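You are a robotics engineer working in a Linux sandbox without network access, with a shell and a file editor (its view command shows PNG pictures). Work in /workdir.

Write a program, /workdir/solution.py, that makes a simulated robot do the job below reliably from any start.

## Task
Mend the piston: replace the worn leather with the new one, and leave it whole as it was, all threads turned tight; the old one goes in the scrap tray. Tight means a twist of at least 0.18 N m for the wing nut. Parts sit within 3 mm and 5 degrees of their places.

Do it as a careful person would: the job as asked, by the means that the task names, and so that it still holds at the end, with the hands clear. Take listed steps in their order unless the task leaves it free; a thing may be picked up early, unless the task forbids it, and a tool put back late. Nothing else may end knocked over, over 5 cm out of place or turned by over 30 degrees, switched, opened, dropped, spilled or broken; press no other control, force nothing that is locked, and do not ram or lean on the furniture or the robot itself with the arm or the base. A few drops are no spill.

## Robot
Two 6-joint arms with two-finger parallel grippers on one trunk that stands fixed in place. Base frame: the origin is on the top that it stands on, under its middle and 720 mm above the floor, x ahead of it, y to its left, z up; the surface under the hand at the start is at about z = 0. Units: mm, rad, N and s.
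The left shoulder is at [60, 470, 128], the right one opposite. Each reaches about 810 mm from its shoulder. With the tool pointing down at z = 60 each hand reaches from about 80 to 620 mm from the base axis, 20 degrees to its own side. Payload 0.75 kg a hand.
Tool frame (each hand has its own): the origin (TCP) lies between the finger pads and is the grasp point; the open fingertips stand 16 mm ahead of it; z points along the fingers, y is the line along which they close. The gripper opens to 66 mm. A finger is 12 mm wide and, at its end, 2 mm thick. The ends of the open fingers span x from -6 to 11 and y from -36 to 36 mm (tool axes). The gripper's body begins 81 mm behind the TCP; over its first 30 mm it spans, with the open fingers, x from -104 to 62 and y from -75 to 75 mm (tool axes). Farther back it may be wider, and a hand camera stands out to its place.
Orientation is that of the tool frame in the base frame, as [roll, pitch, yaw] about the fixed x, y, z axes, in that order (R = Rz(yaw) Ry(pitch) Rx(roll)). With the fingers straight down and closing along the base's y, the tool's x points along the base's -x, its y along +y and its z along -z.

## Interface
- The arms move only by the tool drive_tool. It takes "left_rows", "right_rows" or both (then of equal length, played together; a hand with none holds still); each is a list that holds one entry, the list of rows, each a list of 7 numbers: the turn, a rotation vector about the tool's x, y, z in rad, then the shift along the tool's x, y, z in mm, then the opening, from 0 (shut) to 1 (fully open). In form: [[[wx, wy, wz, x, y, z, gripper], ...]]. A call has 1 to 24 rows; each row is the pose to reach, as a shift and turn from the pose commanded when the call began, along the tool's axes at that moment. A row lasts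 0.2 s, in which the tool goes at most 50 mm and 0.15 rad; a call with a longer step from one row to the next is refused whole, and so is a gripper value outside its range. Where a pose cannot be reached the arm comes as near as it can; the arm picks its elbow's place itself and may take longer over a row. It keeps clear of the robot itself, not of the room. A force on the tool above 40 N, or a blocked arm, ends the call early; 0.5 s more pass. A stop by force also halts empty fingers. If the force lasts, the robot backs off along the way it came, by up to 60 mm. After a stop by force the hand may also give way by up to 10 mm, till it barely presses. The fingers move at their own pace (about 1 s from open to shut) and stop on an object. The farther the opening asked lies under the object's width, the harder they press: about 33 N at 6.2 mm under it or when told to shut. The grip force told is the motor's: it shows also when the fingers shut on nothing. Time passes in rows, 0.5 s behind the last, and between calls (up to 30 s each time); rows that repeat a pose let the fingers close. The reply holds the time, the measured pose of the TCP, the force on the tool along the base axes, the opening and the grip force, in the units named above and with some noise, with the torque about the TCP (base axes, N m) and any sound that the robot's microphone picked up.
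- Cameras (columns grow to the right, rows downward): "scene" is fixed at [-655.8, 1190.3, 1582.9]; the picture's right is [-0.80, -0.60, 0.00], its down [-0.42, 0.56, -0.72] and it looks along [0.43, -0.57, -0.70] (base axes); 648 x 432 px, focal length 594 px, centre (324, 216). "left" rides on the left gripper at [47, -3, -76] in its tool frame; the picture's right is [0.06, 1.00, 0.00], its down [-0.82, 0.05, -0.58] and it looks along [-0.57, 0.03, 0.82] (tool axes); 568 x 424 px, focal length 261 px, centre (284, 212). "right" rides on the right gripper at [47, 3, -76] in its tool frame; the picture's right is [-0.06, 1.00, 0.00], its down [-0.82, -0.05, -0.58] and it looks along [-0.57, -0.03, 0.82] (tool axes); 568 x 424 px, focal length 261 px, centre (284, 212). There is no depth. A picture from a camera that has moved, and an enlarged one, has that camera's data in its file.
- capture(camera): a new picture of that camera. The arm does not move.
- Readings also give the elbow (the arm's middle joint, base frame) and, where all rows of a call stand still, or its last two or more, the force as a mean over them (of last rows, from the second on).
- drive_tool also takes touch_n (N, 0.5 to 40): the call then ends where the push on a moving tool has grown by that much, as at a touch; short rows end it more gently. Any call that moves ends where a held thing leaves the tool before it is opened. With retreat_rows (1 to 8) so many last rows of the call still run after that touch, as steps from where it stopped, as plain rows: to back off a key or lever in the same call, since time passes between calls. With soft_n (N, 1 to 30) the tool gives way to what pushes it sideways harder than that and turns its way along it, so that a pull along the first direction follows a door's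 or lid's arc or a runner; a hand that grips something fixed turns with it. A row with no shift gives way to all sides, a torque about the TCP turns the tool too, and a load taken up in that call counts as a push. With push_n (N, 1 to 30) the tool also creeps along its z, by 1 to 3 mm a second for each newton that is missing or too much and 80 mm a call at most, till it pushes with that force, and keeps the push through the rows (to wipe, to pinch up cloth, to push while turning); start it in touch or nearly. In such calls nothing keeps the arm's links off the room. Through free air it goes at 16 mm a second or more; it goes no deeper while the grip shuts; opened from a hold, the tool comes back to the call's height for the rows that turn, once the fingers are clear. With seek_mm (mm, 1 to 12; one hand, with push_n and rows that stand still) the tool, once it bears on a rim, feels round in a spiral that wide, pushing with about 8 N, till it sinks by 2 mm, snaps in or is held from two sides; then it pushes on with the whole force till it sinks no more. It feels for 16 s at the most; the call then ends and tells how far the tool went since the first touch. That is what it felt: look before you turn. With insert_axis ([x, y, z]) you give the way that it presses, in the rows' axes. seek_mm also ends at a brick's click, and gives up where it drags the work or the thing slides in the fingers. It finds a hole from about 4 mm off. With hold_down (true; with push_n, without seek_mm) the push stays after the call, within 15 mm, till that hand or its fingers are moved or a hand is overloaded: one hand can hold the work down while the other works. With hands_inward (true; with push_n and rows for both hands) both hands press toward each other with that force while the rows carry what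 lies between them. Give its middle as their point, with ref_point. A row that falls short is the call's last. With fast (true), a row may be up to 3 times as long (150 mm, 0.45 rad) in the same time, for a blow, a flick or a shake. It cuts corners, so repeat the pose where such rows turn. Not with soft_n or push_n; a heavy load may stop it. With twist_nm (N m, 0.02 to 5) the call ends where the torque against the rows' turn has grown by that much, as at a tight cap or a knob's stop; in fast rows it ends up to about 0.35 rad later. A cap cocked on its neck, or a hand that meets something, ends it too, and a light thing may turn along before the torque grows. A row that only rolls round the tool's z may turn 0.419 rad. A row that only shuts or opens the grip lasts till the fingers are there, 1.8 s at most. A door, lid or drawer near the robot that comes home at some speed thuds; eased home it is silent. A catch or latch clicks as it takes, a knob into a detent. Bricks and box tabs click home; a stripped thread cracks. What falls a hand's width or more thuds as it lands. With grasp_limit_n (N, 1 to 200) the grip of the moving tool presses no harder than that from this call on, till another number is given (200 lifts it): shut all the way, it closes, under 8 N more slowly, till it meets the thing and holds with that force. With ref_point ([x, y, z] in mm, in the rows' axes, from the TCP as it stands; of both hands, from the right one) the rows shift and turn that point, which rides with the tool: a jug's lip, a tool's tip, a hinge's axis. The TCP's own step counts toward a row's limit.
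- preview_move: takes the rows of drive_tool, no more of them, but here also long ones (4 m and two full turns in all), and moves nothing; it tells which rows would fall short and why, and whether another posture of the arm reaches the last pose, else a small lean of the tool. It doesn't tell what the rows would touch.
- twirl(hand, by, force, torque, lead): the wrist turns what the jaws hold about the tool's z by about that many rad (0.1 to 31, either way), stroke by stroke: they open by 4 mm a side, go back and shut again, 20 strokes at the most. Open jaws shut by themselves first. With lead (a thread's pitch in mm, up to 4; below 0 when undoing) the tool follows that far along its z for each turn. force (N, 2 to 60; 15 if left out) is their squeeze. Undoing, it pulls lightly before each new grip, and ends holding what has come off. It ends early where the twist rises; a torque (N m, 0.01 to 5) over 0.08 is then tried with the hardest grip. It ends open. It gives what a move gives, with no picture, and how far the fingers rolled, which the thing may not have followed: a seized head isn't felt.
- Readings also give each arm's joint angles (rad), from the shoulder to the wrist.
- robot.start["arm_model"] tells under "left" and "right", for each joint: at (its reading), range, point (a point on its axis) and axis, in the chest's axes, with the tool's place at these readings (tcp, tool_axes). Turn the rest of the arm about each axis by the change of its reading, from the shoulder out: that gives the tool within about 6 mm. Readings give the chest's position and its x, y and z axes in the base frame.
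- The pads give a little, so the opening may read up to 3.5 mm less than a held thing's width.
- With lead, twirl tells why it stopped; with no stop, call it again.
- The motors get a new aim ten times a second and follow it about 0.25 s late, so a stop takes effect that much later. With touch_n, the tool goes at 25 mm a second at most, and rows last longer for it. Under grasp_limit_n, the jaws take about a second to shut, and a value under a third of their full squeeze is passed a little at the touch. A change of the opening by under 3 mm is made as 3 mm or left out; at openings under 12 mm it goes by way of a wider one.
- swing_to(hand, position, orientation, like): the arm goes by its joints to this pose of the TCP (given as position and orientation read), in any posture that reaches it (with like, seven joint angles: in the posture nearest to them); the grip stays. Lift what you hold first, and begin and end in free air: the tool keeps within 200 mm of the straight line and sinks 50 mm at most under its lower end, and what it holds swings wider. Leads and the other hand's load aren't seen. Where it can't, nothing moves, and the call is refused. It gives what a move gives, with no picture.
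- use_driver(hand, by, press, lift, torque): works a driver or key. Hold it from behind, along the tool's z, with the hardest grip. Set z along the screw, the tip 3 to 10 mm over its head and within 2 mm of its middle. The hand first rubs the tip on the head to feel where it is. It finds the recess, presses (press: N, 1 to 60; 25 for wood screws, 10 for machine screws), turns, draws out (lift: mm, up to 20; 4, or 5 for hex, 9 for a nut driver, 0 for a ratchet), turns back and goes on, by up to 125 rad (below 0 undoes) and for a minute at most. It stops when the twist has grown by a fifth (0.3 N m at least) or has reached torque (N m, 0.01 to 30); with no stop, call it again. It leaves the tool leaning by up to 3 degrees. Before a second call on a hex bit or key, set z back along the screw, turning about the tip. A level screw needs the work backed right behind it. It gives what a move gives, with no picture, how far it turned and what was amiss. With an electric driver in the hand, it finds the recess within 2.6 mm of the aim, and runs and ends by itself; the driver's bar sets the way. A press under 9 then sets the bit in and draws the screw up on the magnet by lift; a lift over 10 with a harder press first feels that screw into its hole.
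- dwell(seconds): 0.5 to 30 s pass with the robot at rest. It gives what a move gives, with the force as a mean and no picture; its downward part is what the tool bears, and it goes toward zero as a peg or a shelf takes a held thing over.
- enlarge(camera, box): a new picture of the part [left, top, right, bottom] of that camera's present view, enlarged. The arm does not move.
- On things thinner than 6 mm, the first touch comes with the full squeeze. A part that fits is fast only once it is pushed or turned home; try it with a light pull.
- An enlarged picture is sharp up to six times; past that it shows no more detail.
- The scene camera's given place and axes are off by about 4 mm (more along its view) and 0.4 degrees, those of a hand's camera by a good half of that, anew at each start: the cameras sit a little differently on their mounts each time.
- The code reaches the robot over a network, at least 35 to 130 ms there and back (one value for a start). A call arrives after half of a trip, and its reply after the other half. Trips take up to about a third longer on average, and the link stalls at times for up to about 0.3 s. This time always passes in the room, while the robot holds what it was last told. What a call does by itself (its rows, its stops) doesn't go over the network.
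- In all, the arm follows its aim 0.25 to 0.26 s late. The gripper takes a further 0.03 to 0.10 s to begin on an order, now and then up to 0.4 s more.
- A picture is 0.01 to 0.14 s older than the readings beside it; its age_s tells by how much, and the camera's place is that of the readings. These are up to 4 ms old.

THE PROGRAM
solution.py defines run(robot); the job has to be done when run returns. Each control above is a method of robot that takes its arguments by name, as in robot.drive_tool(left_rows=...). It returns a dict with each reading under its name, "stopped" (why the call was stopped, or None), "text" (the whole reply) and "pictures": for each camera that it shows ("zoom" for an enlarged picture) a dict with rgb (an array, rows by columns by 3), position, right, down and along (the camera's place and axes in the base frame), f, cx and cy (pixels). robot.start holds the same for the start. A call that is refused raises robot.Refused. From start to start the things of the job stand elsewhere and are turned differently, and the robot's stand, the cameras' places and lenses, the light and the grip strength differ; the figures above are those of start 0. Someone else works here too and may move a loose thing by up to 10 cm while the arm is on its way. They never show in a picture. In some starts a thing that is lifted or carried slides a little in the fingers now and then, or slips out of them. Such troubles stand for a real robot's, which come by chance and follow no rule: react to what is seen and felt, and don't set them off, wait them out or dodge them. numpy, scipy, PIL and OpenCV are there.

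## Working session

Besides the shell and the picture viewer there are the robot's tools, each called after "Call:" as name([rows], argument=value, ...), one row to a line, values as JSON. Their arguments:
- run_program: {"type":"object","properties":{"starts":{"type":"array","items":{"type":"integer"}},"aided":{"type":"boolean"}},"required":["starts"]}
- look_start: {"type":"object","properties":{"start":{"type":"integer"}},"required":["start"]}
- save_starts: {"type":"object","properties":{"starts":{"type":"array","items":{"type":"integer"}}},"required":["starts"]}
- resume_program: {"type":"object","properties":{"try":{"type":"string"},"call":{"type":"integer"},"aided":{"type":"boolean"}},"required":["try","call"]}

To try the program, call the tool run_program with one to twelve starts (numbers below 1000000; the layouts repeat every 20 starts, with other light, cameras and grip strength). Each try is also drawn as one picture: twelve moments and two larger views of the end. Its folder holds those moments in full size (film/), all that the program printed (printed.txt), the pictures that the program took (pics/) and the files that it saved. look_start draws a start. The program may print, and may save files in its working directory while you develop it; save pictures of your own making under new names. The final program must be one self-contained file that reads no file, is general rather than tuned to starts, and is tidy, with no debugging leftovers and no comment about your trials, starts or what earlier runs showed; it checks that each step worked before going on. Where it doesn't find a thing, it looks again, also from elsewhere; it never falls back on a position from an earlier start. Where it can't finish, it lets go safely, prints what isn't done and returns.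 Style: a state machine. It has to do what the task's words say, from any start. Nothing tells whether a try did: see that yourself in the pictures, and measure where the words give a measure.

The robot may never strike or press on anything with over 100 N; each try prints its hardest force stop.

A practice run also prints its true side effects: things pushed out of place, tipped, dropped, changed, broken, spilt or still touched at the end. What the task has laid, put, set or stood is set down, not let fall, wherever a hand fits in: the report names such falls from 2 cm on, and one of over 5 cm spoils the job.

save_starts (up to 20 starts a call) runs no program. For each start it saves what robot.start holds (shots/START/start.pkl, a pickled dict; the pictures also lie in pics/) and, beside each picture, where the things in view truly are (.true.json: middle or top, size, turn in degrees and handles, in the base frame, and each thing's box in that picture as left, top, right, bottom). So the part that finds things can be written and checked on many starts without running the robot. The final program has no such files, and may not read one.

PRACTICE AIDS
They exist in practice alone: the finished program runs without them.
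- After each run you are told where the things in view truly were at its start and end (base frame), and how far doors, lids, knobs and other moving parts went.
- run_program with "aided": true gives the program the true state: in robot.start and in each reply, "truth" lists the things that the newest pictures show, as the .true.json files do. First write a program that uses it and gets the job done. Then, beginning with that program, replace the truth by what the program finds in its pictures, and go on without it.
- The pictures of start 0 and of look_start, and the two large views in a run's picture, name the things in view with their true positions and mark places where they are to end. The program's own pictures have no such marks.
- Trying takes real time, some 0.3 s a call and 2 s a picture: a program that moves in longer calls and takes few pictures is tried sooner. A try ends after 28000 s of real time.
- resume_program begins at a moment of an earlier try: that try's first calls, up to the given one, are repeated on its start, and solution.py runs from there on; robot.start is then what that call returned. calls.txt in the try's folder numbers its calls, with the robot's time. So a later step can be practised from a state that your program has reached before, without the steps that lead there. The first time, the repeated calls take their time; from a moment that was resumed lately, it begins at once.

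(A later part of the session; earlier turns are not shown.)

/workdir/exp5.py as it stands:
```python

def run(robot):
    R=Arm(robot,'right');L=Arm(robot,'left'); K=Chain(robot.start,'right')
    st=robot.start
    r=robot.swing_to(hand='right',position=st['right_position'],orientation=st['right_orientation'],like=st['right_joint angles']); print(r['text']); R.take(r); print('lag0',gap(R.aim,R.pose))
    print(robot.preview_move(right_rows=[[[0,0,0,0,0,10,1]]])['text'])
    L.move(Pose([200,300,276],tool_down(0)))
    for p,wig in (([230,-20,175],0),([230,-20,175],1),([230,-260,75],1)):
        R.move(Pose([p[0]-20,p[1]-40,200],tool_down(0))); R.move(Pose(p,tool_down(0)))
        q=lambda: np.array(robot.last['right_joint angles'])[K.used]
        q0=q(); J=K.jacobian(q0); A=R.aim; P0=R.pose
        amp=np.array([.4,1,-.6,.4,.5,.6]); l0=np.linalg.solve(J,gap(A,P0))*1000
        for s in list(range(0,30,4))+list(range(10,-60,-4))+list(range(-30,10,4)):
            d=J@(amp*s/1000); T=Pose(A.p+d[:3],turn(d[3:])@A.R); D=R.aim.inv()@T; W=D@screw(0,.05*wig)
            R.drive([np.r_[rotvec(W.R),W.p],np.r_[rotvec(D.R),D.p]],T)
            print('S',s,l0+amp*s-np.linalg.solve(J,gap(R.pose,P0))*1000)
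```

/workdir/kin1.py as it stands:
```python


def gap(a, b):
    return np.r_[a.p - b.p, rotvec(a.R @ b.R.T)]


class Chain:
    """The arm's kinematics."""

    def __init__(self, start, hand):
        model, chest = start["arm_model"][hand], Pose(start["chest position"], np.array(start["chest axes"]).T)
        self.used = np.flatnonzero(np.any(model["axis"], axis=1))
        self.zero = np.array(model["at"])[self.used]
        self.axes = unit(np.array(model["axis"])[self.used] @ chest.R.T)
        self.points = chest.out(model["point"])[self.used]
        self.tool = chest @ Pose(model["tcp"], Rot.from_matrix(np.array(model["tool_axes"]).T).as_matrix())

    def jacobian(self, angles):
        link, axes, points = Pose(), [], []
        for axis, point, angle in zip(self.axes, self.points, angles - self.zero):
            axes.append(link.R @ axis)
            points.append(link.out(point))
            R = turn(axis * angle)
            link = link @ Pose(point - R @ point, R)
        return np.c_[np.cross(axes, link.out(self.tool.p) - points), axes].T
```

View /workdir/tmp/a.png

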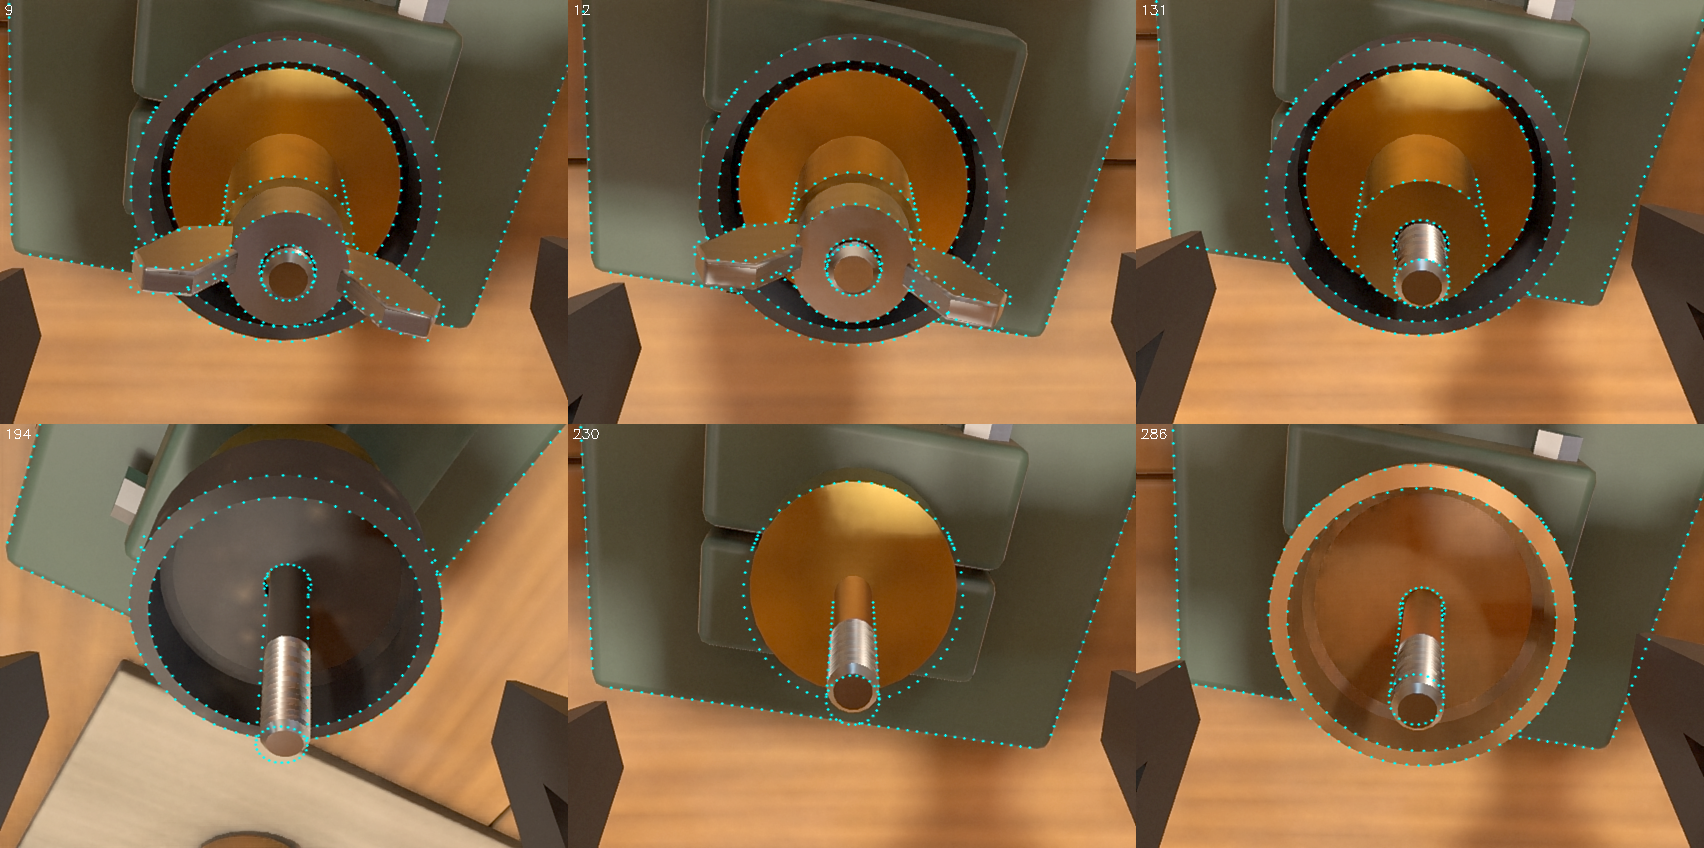

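```bash
cd /workdir && ls -la && wc -l vis1.py kin1.py arm1.py exp4.py exp5.py dev.py bench.py && cat vis1.py
```

```text
total 204
drwxr-xr-x  7 agent agent  4096 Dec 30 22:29 .
drwxr-xr-x 22 root  root   4096 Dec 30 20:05 ..
-rw-r--r--  1 agent agent  4270 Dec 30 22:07 arm1.py
-rw-r--r--  1 agent agent  1225 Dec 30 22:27 bench.py
-rw-r--r--  1 agent agent  1817 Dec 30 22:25 dev.py
-rw-r--r--  1 agent agent     0 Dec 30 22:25 dev.txt
-rw-r--r--  1 agent agent  2402 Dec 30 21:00 devlib.py
-rw-r--r--  1 agent agent  4055 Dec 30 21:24 devlib2.py
-rw-r--r--  1 agent agent  1550 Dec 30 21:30 exp.py
-rw-r--r--  1 agent agent  6809 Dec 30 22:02 exp2.py
-rw-r--r--  1 agent agent  2927 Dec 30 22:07 exp3.py
-rw-r--r--  1 agent agent  7165 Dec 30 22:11 exp4.py
-rw-r--r--  1 agent agent  1113 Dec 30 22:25 exp5.py
-rw-r--r--  1 agent agent   940 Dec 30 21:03 geo.py
-rw-r--r--  1 agent agent  1029 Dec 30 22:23 kin1.py
-rw-r--r--  1 agent agent   456 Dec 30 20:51 mont.py
drwxr-xr-x  2 agent agent  4096 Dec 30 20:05 pics
drwxr-xr-x 16 agent agent  4096 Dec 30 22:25 runs
drwxr-xr-x 22 agent agent  4096 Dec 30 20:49 shots
-rw-r--r--  1 agent agent   564 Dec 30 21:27 showlog.py
-rw-r--r--  1 agent agent 21755 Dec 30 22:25 solution.py
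drwxr-xr-x  3 agent agent  4096 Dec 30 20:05 start0
-rw-r--r--  1 agent agent   786 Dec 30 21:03 t1.py
-rw-r--r--  1 agent agent  1603 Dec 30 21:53 t10.py
-rw-r--r--  1 agent agent   831 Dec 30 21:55 t11.py
-rw-r--r--  1 agent agent  1100 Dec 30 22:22 t12.py
-rw-r--r--  1 agent agent   889 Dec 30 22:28 t13.py
-rw-r--r--  1 agent agent  2145 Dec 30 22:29 t14.py
-rw-r--r--  1 agent agent  1077 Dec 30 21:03 t2.py
-rw-r--r--  1 agent agent  1610 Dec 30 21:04 t3.py
-rw-r--r--  1 agent agent   400 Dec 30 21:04 t4.py
-rw-r--r--  1 agent agent  2167 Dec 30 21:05 t5.py
-rw-r--r--  1 agent agent   925 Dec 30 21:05 t6.py
-rw-r--r--  1 agent agent   883 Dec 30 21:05 t7.py
-rw-r--r--  1 agent agent  3227 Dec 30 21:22 t8.py
-rw-r--r--  1 agent agent   402 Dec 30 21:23 t9.py
drwxr-xr-x  2 agent agent  4096 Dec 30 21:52 tmp
-rw-r--r--  1 agent agent  9618 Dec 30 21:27 vis0.py
-rw-r--r--  1 agent agent 13526 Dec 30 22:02 vis1.py
  325 vis1.py
   25 kin1.py
   88 arm1.py
  143 exp4.py
   16 exp5.py
   42 dev.py
   21 bench.py
  660 total
import cv2
import numpy as np
from scipy.spatial.transform import Rotation as Rot

UP = np.array([0.0, 0.0, 1.0])


def unit(v):
    return v / np.maximum(np.linalg.norm(v, axis=-1, keepdims=True), 1e-9)


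def turn(vector):
    return Rot.from_rotvec(vector).as_matrix()


def rotvec(R):
    return Rot.from_matrix(R).as_rotvec()


def wrap(angle, period=2 * np.pi):
    return (angle + period / 2) % period - period / 2


def between(a, b):
    """The smallest rotation that takes direction a to direction b."""
    axis = np.cross(a, b)
    return turn(unit(axis) * np.arctan2(np.linalg.norm(axis), a @ b))


class Pose:
    def __init__(self, p=(0, 0, 0), R=np.eye(3)):
        self.p, self.R = np.array(p, float), np.array(R, float)

    def __matmul__(self, other):
        return Pose(self.out(other.p), self.R @ other.R)

    def __add__(self, shift):
        return Pose(self.p + shift, self.R)

    def inv(self):
        return Pose(-self.R.T @ self.p, self.R.T)

    def out(self, points):
        return np.asarray(points, float) @ self.R.T + self.p

    def into(self, points):
        return (np.asarray(points, float) - self.p) @ self.R

    @property
    def axis(self):
        return self.R[:, 2]

    @property
    def yaw(self):
        return np.arctan2(self.R[1, 0], self.R[0, 0])


def screw(z, angle=0.0):
    return Pose(UP * z, turn(UP * angle))


class View:
    def __init__(self, picture):
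        axes = np.column_stack([picture[k] for k in ("right", "down", "along")])
        self.pose = Pose(picture["position"], Rot.from_matrix(axes).as_matrix())
        self.f, self.centre = picture["f"], np.array([picture["cx"], picture["cy"]])
        self.rgb = cv2.GaussianBlur(picture["rgb"].astype(np.float32), (0, 0), 0.7)
        self.log = np.log(self.rgb + 12)
        self.free = np.ones(self.rgb.shape[:2], np.float32)
        self.size = np.array(self.free.shape[::-1])

    def project(self, points):
        q = self.pose.into(points)
        return self.centre + self.f * q[..., :2] / np.maximum(q[..., 2:], 1.0)

    def read(self, image, uv):
        flat = (uv.reshape(-1, 2) - 0.5).astype(np.float32)
        grid = np.pad(flat, ((0, -len(flat) % 1024), (0, 0))).reshape(-1, 1024, 2)
        got = cv2.remap(image, grid, None, cv2.INTER_LINEAR, borderValue=0)
        return got.reshape(-1, *image.shape[2:])[:len(flat)].reshape(uv.shape[:-1] + image.shape[2:])

    def cover(self, points):
        hull = cv2.convexHull(np.clip(self.project(points), -9e3, 9e3).astype(np.int32))
        cv2.fillConvexPoly(self.free, hull, 0)

    def cover_fingers(self, tool, width):
        corners = np.array([[9, -0.7, 16.5], [-2, -0.7, 16.5], [-35, 7.5, -70], [28, 41, -58],
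                            [28, 110, -58], [-35, 110, -70], [17, 22, -18]]) + [0, width / 2, 0]
        for side in (-1, 1):
            self.cover(tool.out(corners * [1, side, 1]))

    def tensor(self, blur):
        g = cv2.GaussianBlur(self.log, (0, 0), blur)
        gx, gy = (cv2.Sobel(g, cv2.CV_32F, *d, scale=0.125 * (0.7 + blur)) for d in ((1, 0), (0, 1)))
        return np.stack([(gx * gx).sum(2), (gx * gy).sum(2), (gy * gy).sum(2)], -1) * self.free[..., None]


def segment(a, b, step=2.0):
    a, b = np.array(a, float), np.array(b, float)
    n = max(2, int(np.linalg.norm(b - a) / step))
    return a + ((np.arange(n) + 0.5) / n)[:, None] * (b - a), np.tile(unit(b - a), (n, 1))


class Outline:
    """A polygon in (r, z), with a quick test of what lies inside it."""

    def __init__(self, corners):
        self.corners = np.array(corners, float)
        self.map = np.zeros((1302, 302), np.uint8)
        cv2.fillPoly(self.map, [np.round(self.corners * 10 + [0, 1]).astype(np.int32)], 1)
        self.map = cv2.erode(self.map, np.ones((3, 3), np.uint8))

    def holds(self, r, z):
        return self.map[np.clip(z * 10 + 1.5, 0, 1301).astype(int), np.clip(r * 10 + 0.5, 0, 301).astype(int)] > 0

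    def sides(self):
        return zip(self.corners, np.roll(self.corners, -1, 0))


class Turned:
    """A solid of revolution, with or without a pair of flat wings along its x."""

    def __init__(self, profile, rings, wing=None):
        self.profile, self.rings, self.wing = Outline(profile), rings, wing and Outline(wing)

    def holds(self, q):
        inside = self.profile.holds(np.hypot(q[..., 0], q[..., 1]), q[..., 2])
        if self.wing:
            inside |= (np.abs(q[..., 1]) < 1.9) & self.wing.holds(np.abs(q[..., 0]), q[..., 2])
        return inside

    def lines(self, eye):
        for r, z in self.profile.corners[self.rings]:
            a = np.linspace(0, 2 * np.pi, int(16 + 2 * r), endpoint=False)
            yield np.c_[r * np.cos(a), r * np.sin(a), 0 * a + z], np.c_[-np.sin(a), np.cos(a), 0 * a]
        for (r, z0), (r1, z1) in self.profile.sides():
            if r == r1 and z1 > z0 + 5 and np.hypot(*eye[:2]) > 1.2 * r:
                for side in (-1, 1):
                    a = np.arctan2(eye[1], eye[0]) + side * np.arccos(r / np.hypot(*eye[:2]))
                    yield segment(*([r * np.cos(a), r * np.sin(a), z] for z in (z0, z1)), 3.0)
        if self.wing:
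            for (r0, z0), (r1, z1) in list(self.wing.sides())[:-1]:
                for x in (-1, 1):
                    for y in (-2, 2):
                        yield segment([x * r0, y, z0], [x * r1, y, z1])


class Slab:
    """A flat box on the table, seen by its outline; its edges are rounded."""

    def __init__(self, a, b, top, radius):
        self.a, self.b, self.top, self.radius = a, b, top, radius

    def holds(self, q):
        return np.zeros(q.shape[:-1], bool)

    def lines(self, eye):
        a, b, top, rho = self.a, self.b, self.top, self.radius
        for n, reach, half in (([1, 0, 0], a, b), ([0, 1, 0], b, a), ([-1, 0, 0], a, b), ([0, -1, 0], b, a)):
            n = np.array(n, float)
            t = np.cross(UP, n)
            m = unit(np.cross(t, eye - n * reach - UP * top / 2))
            m *= np.sign(m @ n)
            mid = n * (reach - rho) + UP * (top - rho if m[2] > 0 else rho) + rho * m
            yield segment(mid + t * (4 - half), mid + t * (half - 4), 3.0)


class Model:
    """Bodies at fixed places in one frame; 'screens' only hide what is behind them."""

    def __init__(self, bodies, screens=()):
        self.bodies, self.screens = list(bodies), list(screens)

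    def edges(self, eye):
        P, T, K = [], [], []
        for body, place in self.bodies:
            for p, t in body.lines(place.into(eye)):
                P.append(place.out(p))
                T.append(t @ place.R.T)
                K.append(np.full(len(p), isinstance(body, Slab)))
        P, T, K = map(np.concatenate, (P, T, K))
        steps = np.r_[np.arange(0.7, 30, 0.7), np.arange(30, 170, 2.0)]
        rays = P[:, None] + unit(eye - P)[:, None] * steps[:, None]
        seen = np.ones(len(P), bool)
        for body, place in self.bodies + self.screens:
            seen &= ~body.holds(place.into(rays)).any(1)
        return P[seen], T[seen], K[seen]


PLATE = Slab(70, 55, 14, 3)
BOARD = Slab(80, 110, 8, 1)
ROD = Turned([(0, 55), (22, 55), (22, 70), (4, 70), (4, 116.8), (2.8, 118), (0, 118)], [2, 4])
LEATHER = Turned([(4.5, 0), (25.5, 0), (27.8, 4), (27.8, 18), (24.4, 18), (24.4, 4), (4.5, 4)], [3, 4, 6])
FOLLOWER = Turned([(4.5, 0), (22, 0), (22, 6), (11, 6), (11, 30), (4.5, 30)], [2, 4, 5])
NUT = Turned([(4.3, 0), (9.5, 0), (9.5, 11), (4.3, 11)], [2, 3],
             [(9, 0), (18, 8), (23, 17), (22, 22), (16, 21), (9, 11)])


def match(view, model, pose, reach):
    """Looks across each edge of the model for the nearest edge of the picture."""
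    P, T, slab = model.edges(pose.into(view.pose.p))
    W = pose.out(P)
    uv = view.project(W)
    t = unit(view.project(pose.out(P + 0.1 * T)) - uv)
    n = np.c_[-t[:, 1], t[:, 0]]
    q = view.pose.into(W)
    scale = view.f / q[:, 2]
    span = max(2.5, reach * np.median(scale))
    s = np.arange(-np.ceil(span) - 1, np.ceil(span) + 1.1, 0.5)
    line = uv[:, None] + s[:, None] * n[:, None]
    band = line[:, :, None] + np.array([-1.0, 0, 1])[:, None] * t[:, None, None]
    colour = view.read(view.rgb, band).mean(2)
    change = colour[:, 2:] - colour[:, :-2]
    slope = np.linalg.norm(change / (colour.mean(1, keepdims=True) + 12), axis=-1)
    slope = np.where(slab[:, None], np.maximum(change[..., 0] - change[..., 1], 0) / 50, slope)
    s = s[2:-2]
    a, b, c = slope[:, :-2], slope[:, 1:-1], slope[:, 2:]
    merit = np.where((b > a) & (b >= c), b, 0) * np.exp(-(s / span) ** 2)
    i, j = np.arange(len(P)), merit.argmax(1)
    a, b, c = a[i, j], b[i, j], c[i, j]
    off = s[j] + 0.25 * (a - c) / np.minimum(a - 2 * b + c, -1e-6)
    free = view.read(view.free, line).min(1) > 0.99
    weight = np.where(merit[i, j] > 0, b * b / (b * b + 0.04 ** 2), 0)
    g = np.c_[n, -(n * q[:, :2]).sum(1) / q[:, 2]] @ view.pose.R.T
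    return np.c_[g, np.cross(W - pose.p, g)][free], (off / scale)[free], weight[free]


def fit(views, model, guess, spread, reaches):
    """The pose at which the model's edges lie on the pictures' edges, and the share of them that do."""
    pose = guess
    prior = np.diag(1 / np.square(spread))
    for reach in reaches:
        J, e, w = map(np.concatenate, zip(*[match(v, model, pose, reach) for v in views]))
        drift = np.r_[pose.p - guess.p, rotvec(pose.R @ guess.R.T)]
        step = np.zeros(6)
        for soft in (reach, reach / 2, reach / 3, reach / 4):
            u = w / (1 + ((e - J @ step) / soft) ** 2) ** 2
            step = np.linalg.solve((J.T * u) @ J + prior, (J.T * u) @ e - prior @ drift)
        pose = Pose(pose.p + step[:3], turn(step[3:]) @ pose.R)
    return pose, np.sum(w * (np.abs(e - J @ step) < reach)) / max(len(w), 30)


def edge_score(view, field, points, tangents):
    uv = view.project(points)
    t = unit(view.project(points + 0.1 * tangents) - uv)
    xx, xy, yy = np.moveaxis(view.read(field, uv), -1, 0)
    across = xx * t[..., 1] ** 2 - 2 * xy * t[..., 0] * t[..., 1] + yy * t[..., 0] ** 2
    along = xx + yy - across
    return ((across - along) / (across + along + 0.04 ** 2)).mean(-1)


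def grid(half, step, half_z=0.0):
    s, z = (np.arange(-h, h + step / 2, step) for h in (half, half_z))
    return np.stack(np.meshgrid(s, s, z), -1).reshape(-1, 3)


def search(view, model, poses, shifts, blur):
    """The best of the poses, each tried at each of the shifts, and its score."""
    field, best = view.tensor(blur), (-9.0, None)
    for pose in poses:
        P, T, _ = model.edges(pose.into(view.pose.p))
        P, T = pose.out(P), T @ pose.R.T
        score = np.concatenate([edge_score(view, field, P + part[:, None], T)
                                for part in np.array_split(shifts, 1 + len(shifts) // 2000)])
        if score.max() > best[0]:
            best = (score.max(), pose + shifts[score.argmax()])
    return best[1], best[0]


def search_lean(view, model, pose):
    P, T, slab = model.edges(pose.into(view.pose.p))
    P, T = P[~slab], T[~slab]
    leans = np.radians(grid(4, 0.25))
    score = edge_score(view, view.tensor(0.5), pose.out(P + np.cross(leans[:, None], P - 8 * UP)), T @ pose.R.T)
    R = turn(leans[score.argmax()])
    return pose @ Pose(8 * UP - R @ UP * 8, R), score.max()


def wood_chroma(view):
    rgb = view.rgb[::4, ::4].reshape(-1, 3) + 2
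    c = np.log(rgb[:, :2] / rgb[:, 1:])
    return np.median(c[(c[:, 0] > 0.25) & (c[:, 1] > 0.3) & (rgb[:, 0] > 70)], 0)


def find_plate(view, centre, half):
    c = np.log((view.rgb[..., :2] + 2) / (view.rgb[..., 1:] + 2)) - wood_chroma(view)
    green = ((c[..., 0] < -0.38) & (c[..., 1] > -0.45) & (view.rgb[..., 1] > 15)).astype(np.float32) * view.free
    wood = ((np.abs(c[..., 0]) < 0.2) & (np.abs(c[..., 1]) < 0.25)).astype(np.float32) * view.free
    s = np.arange(-half - 100, half + 100, 2.0)
    X, Y = np.meshgrid(centre[0] + s, centre[1] + s)
    uv = view.project(np.stack([X, Y, np.full(X.shape, 10.0)], -1))
    green, wood = view.read(green.astype(np.float32), uv), view.read(wood.astype(np.float32), uv)
    k = np.arange(-50, 51) * 2.0
    best = (-9,)
    for yaw in np.radians(np.arange(0, 180, 4)):
        u = np.abs(k * np.cos(yaw) + k[:, None] * np.sin(yaw))
        v = np.abs(-k * np.sin(yaw) + k[:, None] * np.cos(yaw))
        d = np.maximum(u - 70, v - 55)
        inner, outer = ((d < 0) & (d > -22)).astype(np.float32), ((d > 0) & (d < 14)).astype(np.float32)
        score = (cv2.matchTemplate(green - wood, inner / inner.sum(), cv2.TM_CCORR)
                 + cv2.matchTemplate(wood - green, outer / outer.sum(), cv2.TM_CCORR))
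        i, j = np.unravel_index(score.argmax(), score.shape)
        if score[i, j] > best[0]:
            best = (score[i, j], Pose([X[i + 50, j + 50], Y[i + 50, j + 50], 0], turn(UP * yaw)))
    return best[1], best[0]


class Fingers:
    """The outline of the open fingers as the hand's own camera sees it."""

    def holds(self, q):
        return np.zeros(q.shape[:-1], bool)

    def lines(self, eye):
        for s in (-1, 1):
            yield segment([6.6, s * 32.9, 15.9], [0, s * 32.9, 15.9], 0.8)
            yield segment([-2.6, s * 33.2, 12.8], [-19, s * 37.8, -32], 2.4)
            yield segment([13.2, s * 45.4, -8.4], [8.6, s * 35.6, 14.3], 1.3)


def calibrate(view, tool):
    model = Model([(Fingers(), Pose())])
    guess, score = search(view, model, [tool], grid(8, 1.0, 8), 1.2)
    pose, share = fit([view], model, guess, [5, 5, 5, .002, .002, .002], [1.5, 1, .8, .6])
    return tool.into(pose.p), share
```

```bash
cd /workdir && cat kin1.py arm1.py dev.py bench.py
```

```text
def gap(a, b):
    return np.r_[a.p - b.p, rotvec(a.R @ b.R.T)]


class Chain:
    """The arm's kinematics."""

    def __init__(self, start, hand):
        model, chest = start["arm_model"][hand], Pose(start["chest position"], np.array(start["chest axes"]).T)
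        self.used = np.flatnonzero(np.any(model["axis"], axis=1))
        self.zero = np.array(model["at"])[self.used]
        self.axes = unit(np.array(model["axis"])[self.used] @ chest.R.T)
        self.points = chest.out(model["point"])[self.used]
        self.tool = chest @ Pose(model["tcp"], Rot.from_matrix(np.array(model["tool_axes"]).T).as_matrix())

    def jacobian(self, angles):
        link, axes, points = Pose(), [], []
        for axis, point, angle in zip(self.axes, self.points, angles - self.zero):
            axes.append(link.R @ axis)
            points.append(link.out(point))
            R = turn(axis * angle)
            link = link @ Pose(point - R @ point, R)
        return np.c_[np.cross(axes, link.out(self.tool.p) - points), axes].T


def tool_down(yaw, tilt=0.0):
    """Fingers down, the camera toward -x at yaw 0; a tilt swings the fingertips away from the camera's side."""
    return turn(UP * yaw) @ turn([0, -tilt, 0]) @ np.diag([-1.0, 1.0, -1.0])


class Arm:
    def __init__(self, robot, hand):
        self.robot, self.hand = robot, hand
        self.take(robot.start)
        self.aim, self.opening = self.pose, 1.0
        chest = Pose(robot.start["chest position"], np.array(robot.start["chest axes"]).T)
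        self.shoulder = chest.out(robot.start["arm_model"][hand]["point"][1])
        view = View(robot.start["pictures"][hand])
        self.mount = self.pose.inv() @ view.pose
        self.mount_error, _ = calibrate(view, self.pose)

    def take(self, reply):
        def read(name):
            return reply[f"{self.hand}_{name}"]
        self.pose = Pose(read("position"), Rot.from_euler("xyz", read("orientation")).as_matrix())
        self.force = np.array(reply.get(f"{self.hand}_mean force", read("wrist_force")))
        self.moment, self.width = np.array(read("moment")), read("gripper_width")

    def bearing(self, point):
        return np.arctan2(point[1] - self.shoulder[1], point[0] - self.shoulder[0])

    def twist(self, pose):
        """The wrist's roll at this pose: 0 with the camera on the shoulder's side, positive clockwise."""
        return wrap(self.bearing(pose.p) - np.arctan2(-pose.R[0, 1], pose.R[1, 1]))

    def drive(self, rows, aim, **options):
        rows = [[*map(float, row), self.opening] for row in rows]
        reply = self.robot.drive_tool(**{self.hand + "_rows": [rows]}, **options)
        self.take(reply)
        whole = not reply["stopped"] and "out of reach" not in reply["text"]
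        self.aim = aim if whole else self.pose
        return whole

    def move(self, target, step=30.0, hold=1, **options):
        """Shifts the command by what the reading lacks to the target."""
        start, shift = self.aim, target.p - self.pose.p
        yaw = self.bearing(target.p) - self.bearing(self.pose.p) - self.twist(target) + self.twist(self.pose)
        lean = rotvec(turn(-UP * yaw) @ target.R @ self.pose.R.T)
        count = int(max(np.linalg.norm(shift) / step, np.hypot(yaw, np.linalg.norm(lean)) / 0.13)) + 1
        way = [Pose(start.p + s * shift, turn(UP * s * yaw) @ turn(s * lean) @ start.R)
               for s in np.arange(1, count + 1) / count]
        for first in range(0, count, 20):
            part = way[first:first + 20] + way[-1:] * hold * (first + 20 >= count)
            steps = [self.aim.inv() @ pose for pose in part]
            if not self.drive([np.r_[rotvec(s.R), s.p] for s in steps], part[-1], **options):
                return False
        return True

    def settle(self, target, slack=0.6, height_slack=1.0, tries=6):
        for _ in range(tries):
            miss = target.p - self.pose.p
            if (np.hypot(*miss[:2]) < slack and abs(miss[2]) < height_slack
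                    and np.linalg.norm(rotvec(target.R @ self.pose.R.T)) < 0.015 * max(slack, 0.8)):
                return True
            self.move(target)
        return False

    def roll(self, angle, step=0.4, hold=0, **options):
        count = int(abs(angle) / step) + 1
        shares = np.minimum(np.arange(1, count + hold + 1) / count, 1)
        return self.drive([[0, 0, angle * s, 0, 0, 0] for s in shares], self.aim @ screw(0, angle), **options)

    def jaws(self, width, **options):
        self.opening = min(width / 66, 1.0)
        self.drive([np.zeros(6)], self.aim, **options)

    def frame(self, picture):
        view = View(picture)
        view.tool = view.pose @ self.mount.inv()
        view.pose = view.pose + view.tool.R @ -self.mount_error
        view.cover_fingers(view.tool, self.width)
        return view

    def look(self):
        return self.frame(self.robot.capture(camera=self.hand)["pictures"][self.hand])

    def zoom(self, view, point, radius):
        half = np.array([4 / 3, 1]) * np.clip(radius * view.f / view.pose.into(point)[2], 36, 200)
        middle = np.clip(view.project(point), half, view.size - half)
        box = [int(x) for x in np.r_[middle - half, middle + half]]
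        return self.frame(self.robot.enlarge(camera=self.hand, box=box)["pictures"]["zoom"])


import pickle, sys
np.set_printoptions(precision=2,suppress=True,linewidth=250)
LOG=[]; TRUTH={}
import builtins
OUT=open('dev.txt','w')
def print(*a): builtins.print(*a,file=OUT,flush=True)
def who():
    f=sys._getframe(2); names=[]
    while f and len(names)<4:
        if f.f_code.co_name not in ('drive','<lambda>'): names.append(f.f_code.co_name)
        if f.f_code.co_name=='run': break
        f=f.f_back
    return '<'.join(names[:3])
class Spy:
    def __init__(s,r): s.r=r; s.start=r.start; s.n=0; LOG.append(('start',r.start))
    def __getattr__(s,k):
        def call(**kw):
            r=getattr(s.r,k)(**kw); s.n+=1; s.last=r
            for t in r.get('truth',[]): TRUTH[t['name']]=t
            return r
        return call
def tr(*names):
    return ' '.join('%s %s y%s t%s'%(t['name'][:4],t['centre'],t['yaw'],t['tilt']) for t in TRUTH.values() if 'centre' in t and any(n in t['name'] for n in names))
_drive,_frame=Arm.drive,Arm.frame
def drive(s,rows,aim,**o):
    ok=_drive(s,rows,aim,**o); r=s.robot.last; h=s.hand
    LOG.append(('move',dict(r,pictures={},cmd=(s.aim.p,s.aim.R),hand=h)))
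    print('  #%d'%s.robot.n,who(),h[0],'t',r['clock'],'p',s.pose.p,'lag',s.pose.p-s.aim.p,'F',s.force.round(1),'M',s.moment,'q7 %.2f'%r[h+'_joint angles'][6],'w',s.width,r[h+'_finger_force'],*[l for l in r['text'].split('\n') if not l.startswith(('left_','right_','chest','clock','right joints allow','left joints allow'))])
    return ok
def frame(s,pic):
    v=_frame(s,pic)
    LOG.append(('pic',dict(pic=pic,n=s.robot.n,who=who(),off=s.mount_error,tool=(v.tool.p,v.tool.R),width=s.width,hand=s.hand,truth=dict(TRUTH))))
    return v
Arm.drive,Arm.frame=drive,frame
_run=run
def run(robot):
    try: _run(Spy(robot))
    finally:
        pickle.dump(LOG,open('log.pkl','wb'))
        print('\n'*1)
import pickle,numpy as np,cv2
np.set_printoptions(precision=2,suppress=True,linewidth=220)
def load(run,M):
    L=pickle.load(open(f'runs/{run}/log.pkl','rb')); out={}
    for t,r in L:
        if t!='pic': continue
        v=M.View(r['pic']); v.tool=M.Pose(*r['tool']); v.pose=M.Pose(*r['cam']) if 'cam' in r else v.pose+v.tool.R@-r['off']; v.cover_fingers(v.tool,r['width'])
        v.raw=r['pic']['rgb']; v.info=r; out[r['n']]=v
    return out
def show(v,items=(),S=1.0,gain=.7,mask=False,text=''):
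    im=cv2.resize(np.clip(255*(v.raw/255.)**gain,0,255).astype(np.uint8),None,fx=S,fy=S,interpolation=cv2.INTER_CUBIC)
    if mask: im[cv2.resize(v.free,im.shape[1::-1])<.5,2]=120
    for model,pose in items:
        P=model.edges(pose.into(v.pose.p))[0]
        for u in v.project(pose.out(P))*S-.5: cv2.circle(im,tuple(np.round(u*16).astype(int)),12,(0,255,255),-1,cv2.LINE_AA,4)
    cv2.putText(im,'%s %s'%(v.info['n'],text),(4,14),0,.45,(255,255,255),1)
    return im
def sheet(ims,cols,f='tmp/a.png'):
    ims=list(ims); h,w=ims[0].shape[:2]; ims=[cv2.resize(i,(w,h)) for i in ims]
    ims+=[ims[0]*0]*(-len(ims)%cols)
    cv2.imwrite(f,np.vstack([np.hstack(ims[i:i+cols]) for i in range(0,len(ims),cols)])[...,::-1])
```

```bash
cd /workdir && cat exp4.py; cat exp5.py
```

```text
def slide(s,T,step=3,n=40,stall=3):
    slow=0
    for i in range(n):
        P=s.pose; d=T.into(P.p)[2]
        if abs(d)<.6: return True
        k=np.clip(d,-step,step)
        s.move(T@screw(d-k))
        slow=slow+1 if abs(d-T.into(s.pose.p)[2])<.3*abs(k) else 0
        if slow>=stall: print('STALL'); return False
def stack(n):
    return [(PLATE,Pose()),(ROD,Pose())]+[(LEATHER,screw(70)),(FOLLOWER,screw(74))][:n]
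def see_stand(A,c,n,screens=(),tag='stand'):
    v=A.look(); g,sc=find_plate(v,c,40)
    p1,_=fit([v],Model(stack(n)[:1],stack(n)[1:]+list(screens)),g,[20,20,20,.1,.1,.1],[10,6,4,3,2])
    full=Model(stack(n),screens)
    p1,s=search_lean(v,full,p1)
    p2,_=fit([v],full,p1,[20,20,20,.1,.1,.1],[1.5,1.5,1.2])
    z=A.zoom(v,p2.out([0,0,90]),38)
    p3,q=fit([v,z],full,p2,[2,2,2,.01,.01,.01],[1.2,1,.8,.6])
    print('stand %.2f %.2f %.2f'%(sc,s,q),p3.out([0,0,118]),p3.R[:,2]*57.3, tr('rod','wing','foll','leather'))
    return p3
def on(S,z,yaw,x=0,tilt=0):
    return Pose(S.out([0,0,z]),between(UP,S.axis)@tool_down(yaw,tilt))@Pose([-x,0,0])
def see_part(A,body,guess,half,tag,yaws=(0,)):
    v=A.look(); m=Model([(body,Pose())])
    p,s=search(v,m,[guess@screw(0,a) for a in yaws],grid(half,1.0,min(half,6)),1.0)
    p,_=fit([v],m,p,[5,5,5,.03,.03,.2],[2,1.5,1.2])
    z=A.zoom(v,p.out([0,0,12]),34)
    p,q=fit([z],m,p,[3,3,3,.03,.03,.1],[1.2,1,.8,.6])
    L=v.tool.inv()@p
    print(tag,'%.2f %.2f'%(s,q),p.p,p.axis*57.3,'yaw %.0f'%np.degrees(p.yaw),'in tool',L.p,L.axis*57.3,tr('wing','foll','leather'))
    return p,L
def run(robot):
    T={t['name']:t for t in robot.start['truth']}
    c=np.array(T['clamped piston rod']['centre']); c[2]=0
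    R=Arm(robot,'right');L=Arm(robot,'left')
    L.move(Pose([200,300,276],tool_down(0)))
    R.move(Pose(c+[-25,0,220],tool_down(0))); R.move(Pose(c+[-25,0,170],tool_down(0)))
    nut=[(NUT,screw(104))]
    S=see_stand(R,c,2,nut)
    b=R.bearing(c); wing=b-S.yaw
    R.settle(on(S,150,b-1.2),1,2)
    Sa=see_stand(R,c,2,nut)
    R.roll(-np.pi,hold=1)
    Sb=see_stand(R,c,2,nut)
    S=Pose((Sa.p+Sb.p)/2,between(UP,unit(Sa.axis+Sb.axis)))
    END=-2.85
    for i in range(13):
        t=END+1.3+(wing-END-1.3)%np.pi if i else END+2+(wing-END-2)%np.pi
        R.roll(t-R.twist(R.pose))
        R.settle(on(S,125,b-t),1,2)
        R.jaws(27)
        R.roll(END-R.twist(R.pose))
        if i in (12,): R.look(); print(i,tr('wing','rod'))
        wing=END+np.pi/2-.65
        R.jaws(66)
    R.roll(1.2-R.twist(R.pose))
    R.settle(on(S,150,b-1.2),1,2)
    S=see_stand(R,c,2,[(NUT,screw(111))])
    N,_=see_part(R,NUT,S@screw(111),2,'nut',np.arange(0,np.pi,.1))
    yaw=wrap(N.yaw-.2,np.pi)+.2
    R.settle(on(S,150,yaw),1,2)
    S=see_stand(R,c,2,[(NUT,screw(111))])
    R.settle(on(S,127,yaw,2.5))
    R.jaws(0)
    N,H=see_part(R,NUT,N,2,'nut held')
    R.move(on(S,165,yaw,2.5),step=5)
    N,H=see_part(R,NUT,R.pose@H,3,'nut lifted')
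    B=T['spares board']; B=Pose(B['centre'][:2]+[0],turn(UP*np.radians(B['yaw'])))
    def place(p): return Pose(p,S.R)
    def park(body,H,p,grip):
        R.move(on(place(p),170,0)); R.move(on(place(p),grip+25,0)); see_part(R,body,R.pose@H,3,'over board')
        R.move(on(place(p),grip+10,0),step=4)
        R.move(on(place(p),grip-20,0),step=2,touch_n=5); print(tr('wing','foll')); P,_=see_part(R,body,R.pose@H,3,'down')
        R.jaws(45); R.move(R.pose+UP*45,step=10); R.jaws(66)
        P,_=see_part(R,body,P,3,'parked'); R.move(R.pose+UP*40); see_part(R,body,P,3,'parked'); R.move(on(place(p),170,0)); R.look()
        return P
    PN=park(NUT,H,B.out([45,-60,8]),18)
    R.settle(on(S,150,0),1,2); S=see_stand(R,c,2)
    R.settle(on(S,125,0,2.5),1,2); S=see_stand(R,c,2)
    R.settle(on(S,104,0,2.5)); R.jaws(0)
    P,HF=see_part(R,FOLLOWER,S@screw(74),3,'follower held')
    slide(R,on(S,170,0,2.5),6,stall=6)
    P,HF=see_part(R,FOLLOWER,R.pose@HF,3,'follower lifted')
    PF=park(FOLLOWER,HF,B.out([45,20,8]),30)
    R.move(Pose([200,-280,220],tool_down(0)))
    yl=L.bearing(c); tl=.3
    L.move(on(Pose(c),200,yl,0,tl)+[-40*np.cos(yl),-40*np.sin(yl),0]); L.move(on(Pose(c),165,yl,0,tl)+[-40*np.cos(yl),-40*np.sin(yl),0])
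    SL=see_stand(L,c,1)
    L.settle(on(SL,92,yl,2.5,tl)@screw(-45),1,2); SL=see_stand(L,c,1)
    L.settle(on(SL,92,yl,2.5,tl),1,1); L.jaws(0,grasp_limit_n=15)
    P,H=see_part(L,LEATHER,SL@screw(70),3,'old held')
    slide(L,Pose(SL.out([0,0,165])+L.pose.p-SL.out([0,0,92]),L.pose.R) if 0 else on(SL,165,yl,2.5,tl),80,n=0)
    for z in range(98,170,8): L.move(on(SL,z,yl,2.5,tl),step=4)
    P,H=see_part(L,LEATHER,L.pose@H,3,'old lifted')
    t=np.array(T['plunger scrap']['top'],float); yt=L.bearing(t); t=Pose(t,SL.R)
    L.move(on(t,165,yt,0,tl)); L.look(); L.move(on(t,50,yt,0,tl)); L.look()
    L.move(on(t,35,yt,0,tl),step=4); L.move(on(t,0,yt,0,tl),step=2,touch_n=5); see_part(L,LEATHER,L.pose@H,3,'old down')
    L.jaws(66); L.move(on(t,120,yt,0,tl),step=15); L.look(); L.move(Pose([200,300,276],tool_down(0)))
    def pick(body,P,grip,yaws=(0,),limit=200):
        R.move(on(place(P.p),170,0)+[-20,0,0]); R.move(on(place(P.p),80,0)+[-10,0,0])
        P,_=see_part(R,body,P,10,'found',yaws)
        yaw=wrap(P.yaw,np.pi) if body is NUT else 0
        R.settle(on(place(P.p),grip+30,yaw,2.5),1,2); P,_=see_part(R,body,P,3,'near')
        R.settle(on(place(P.p),grip,yaw,2.5)); R.jaws(0,grasp_limit_n=limit)
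        P,H=see_part(R,body,P,3,'held')
        R.move(R.pose+UP*40,step=8); R.move(on(place(P.p),175,0)); P,H=see_part(R,body,R.pose@H,3,'lifted')
        return H
    def thread(body,H,n,seat):
        def at(z):
            T=on(S,0,0)
            lean=between(T.R@H.axis,S.axis)
            return Pose(S.out([0,0,z])-lean@T.R@H.p,lean@T.R)
        R.move(at(150)); R.move(at(135),step=5); R.settle(at(126),.8,2); P,H=see_part(R,body,R.pose@H,3,'over rod')
        R.settle(at(122),.5,1.5)
        for z in range(120,seat-6,-3):
            R.move(at(max(z,S.into((R.pose@H).p)[2]-4)),step=2); print('      part at',S.into((R.pose@H).p))
            if R.force[2]>12: break
        see_part(R,body,R.pose@H,3,'seated')
    R.settle(on(S,150,0),1,2); S=see_stand(R,c,0)
    H=pick(LEATHER,Pose(T['new leather']['centre'])+UP*-9,22,limit=15); thread(LEATHER,H,0,70)
    R.jaws(66); R.move(on(S,150,0),step=10); S=see_stand(R,c,1)
    H=pick(FOLLOWER,PF,30); thread(FOLLOWER,H,1,74)
    R.jaws(40); R.move(on(S,150,0),step=10); R.jaws(66); S=see_stand(R,c,2)
    H=pick(NUT,PN,19); thread(NUT,H,2,108)
    R.jaws(40); R.look(); print(tr('wing','rod')); wing=R.twist(R.pose)+0; R.jaws(66)
    S=Pose((Sa.p+Sb.p)/2,between(UP,unit(Sa.axis+Sb.axis)))
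    END=2.85
    for i in range(14):
        t=END-1.3-(END-1.3-wing)%np.pi
        R.roll(t-R.twist(R.pose))
        R.settle(on(S,125,b-t),1,2)
        R.jaws(27)
        ok=R.roll(END-R.twist(R.pose),step=.25,twist_nm=.15)
        R.look(); print(i,tr('wing','rod'))
        if not ok: break
        wing=END-np.pi/2+.65
        R.jaws(66)
    for i in range(6):
        R.roll(.04,hold=3)
        if R.moment[2]>.35: break
    R.jaws(66); R.move(on(S,150,0),step=10); S=see_stand(R,c,2,nut); see_part(R,NUT,S@screw(104),3,'nut',np.arange(0,np.pi,.1))

def run(robot):
    R=Arm(robot,'right');L=Arm(robot,'left'); K=Chain(robot.start,'right')
    st=robot.start
    r=robot.swing_to(hand='right',position=st['right_position'],orientation=st['right_orientation'],like=st['right_joint angles']); print(r['text']); R.take(r); print('lag0',gap(R.aim,R.pose))
    print(robot.preview_move(right_rows=[[[0,0,0,0,0,10,1]]])['text'])
    L.move(Pose([200,300,276],tool_down(0)))
    for p,wig in (([230,-20,175],0),([230,-20,175],1),([230,-260,75],1)):
        R.move(Pose([p[0]-20,p[1]-40,200],tool_down(0))); R.move(Pose(p,tool_down(0)))
        q=lambda: np.array(robot.last['right_joint angles'])[K.used]
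        q0=q(); J=K.jacobian(q0); A=R.aim; P0=R.pose
        amp=np.array([.4,1,-.6,.4,.5,.6]); l0=np.linalg.solve(J,gap(A,P0))*1000
        for s in list(range(0,30,4))+list(range(10,-60,-4))+list(range(-30,10,4)):
            d=J@(amp*s/1000); T=Pose(A.p+d[:3],turn(d[3:])@A.R); D=R.aim.inv()@T; W=D@screw(0,.05*wig)
            R.drive([np.r_[rotvec(W.R),W.p],np.r_[rotvec(D.R),D.p]],T)
            print('S',s,l0+amp*s-np.linalg.solve(J,gap(R.pose,P0))*1000)
```

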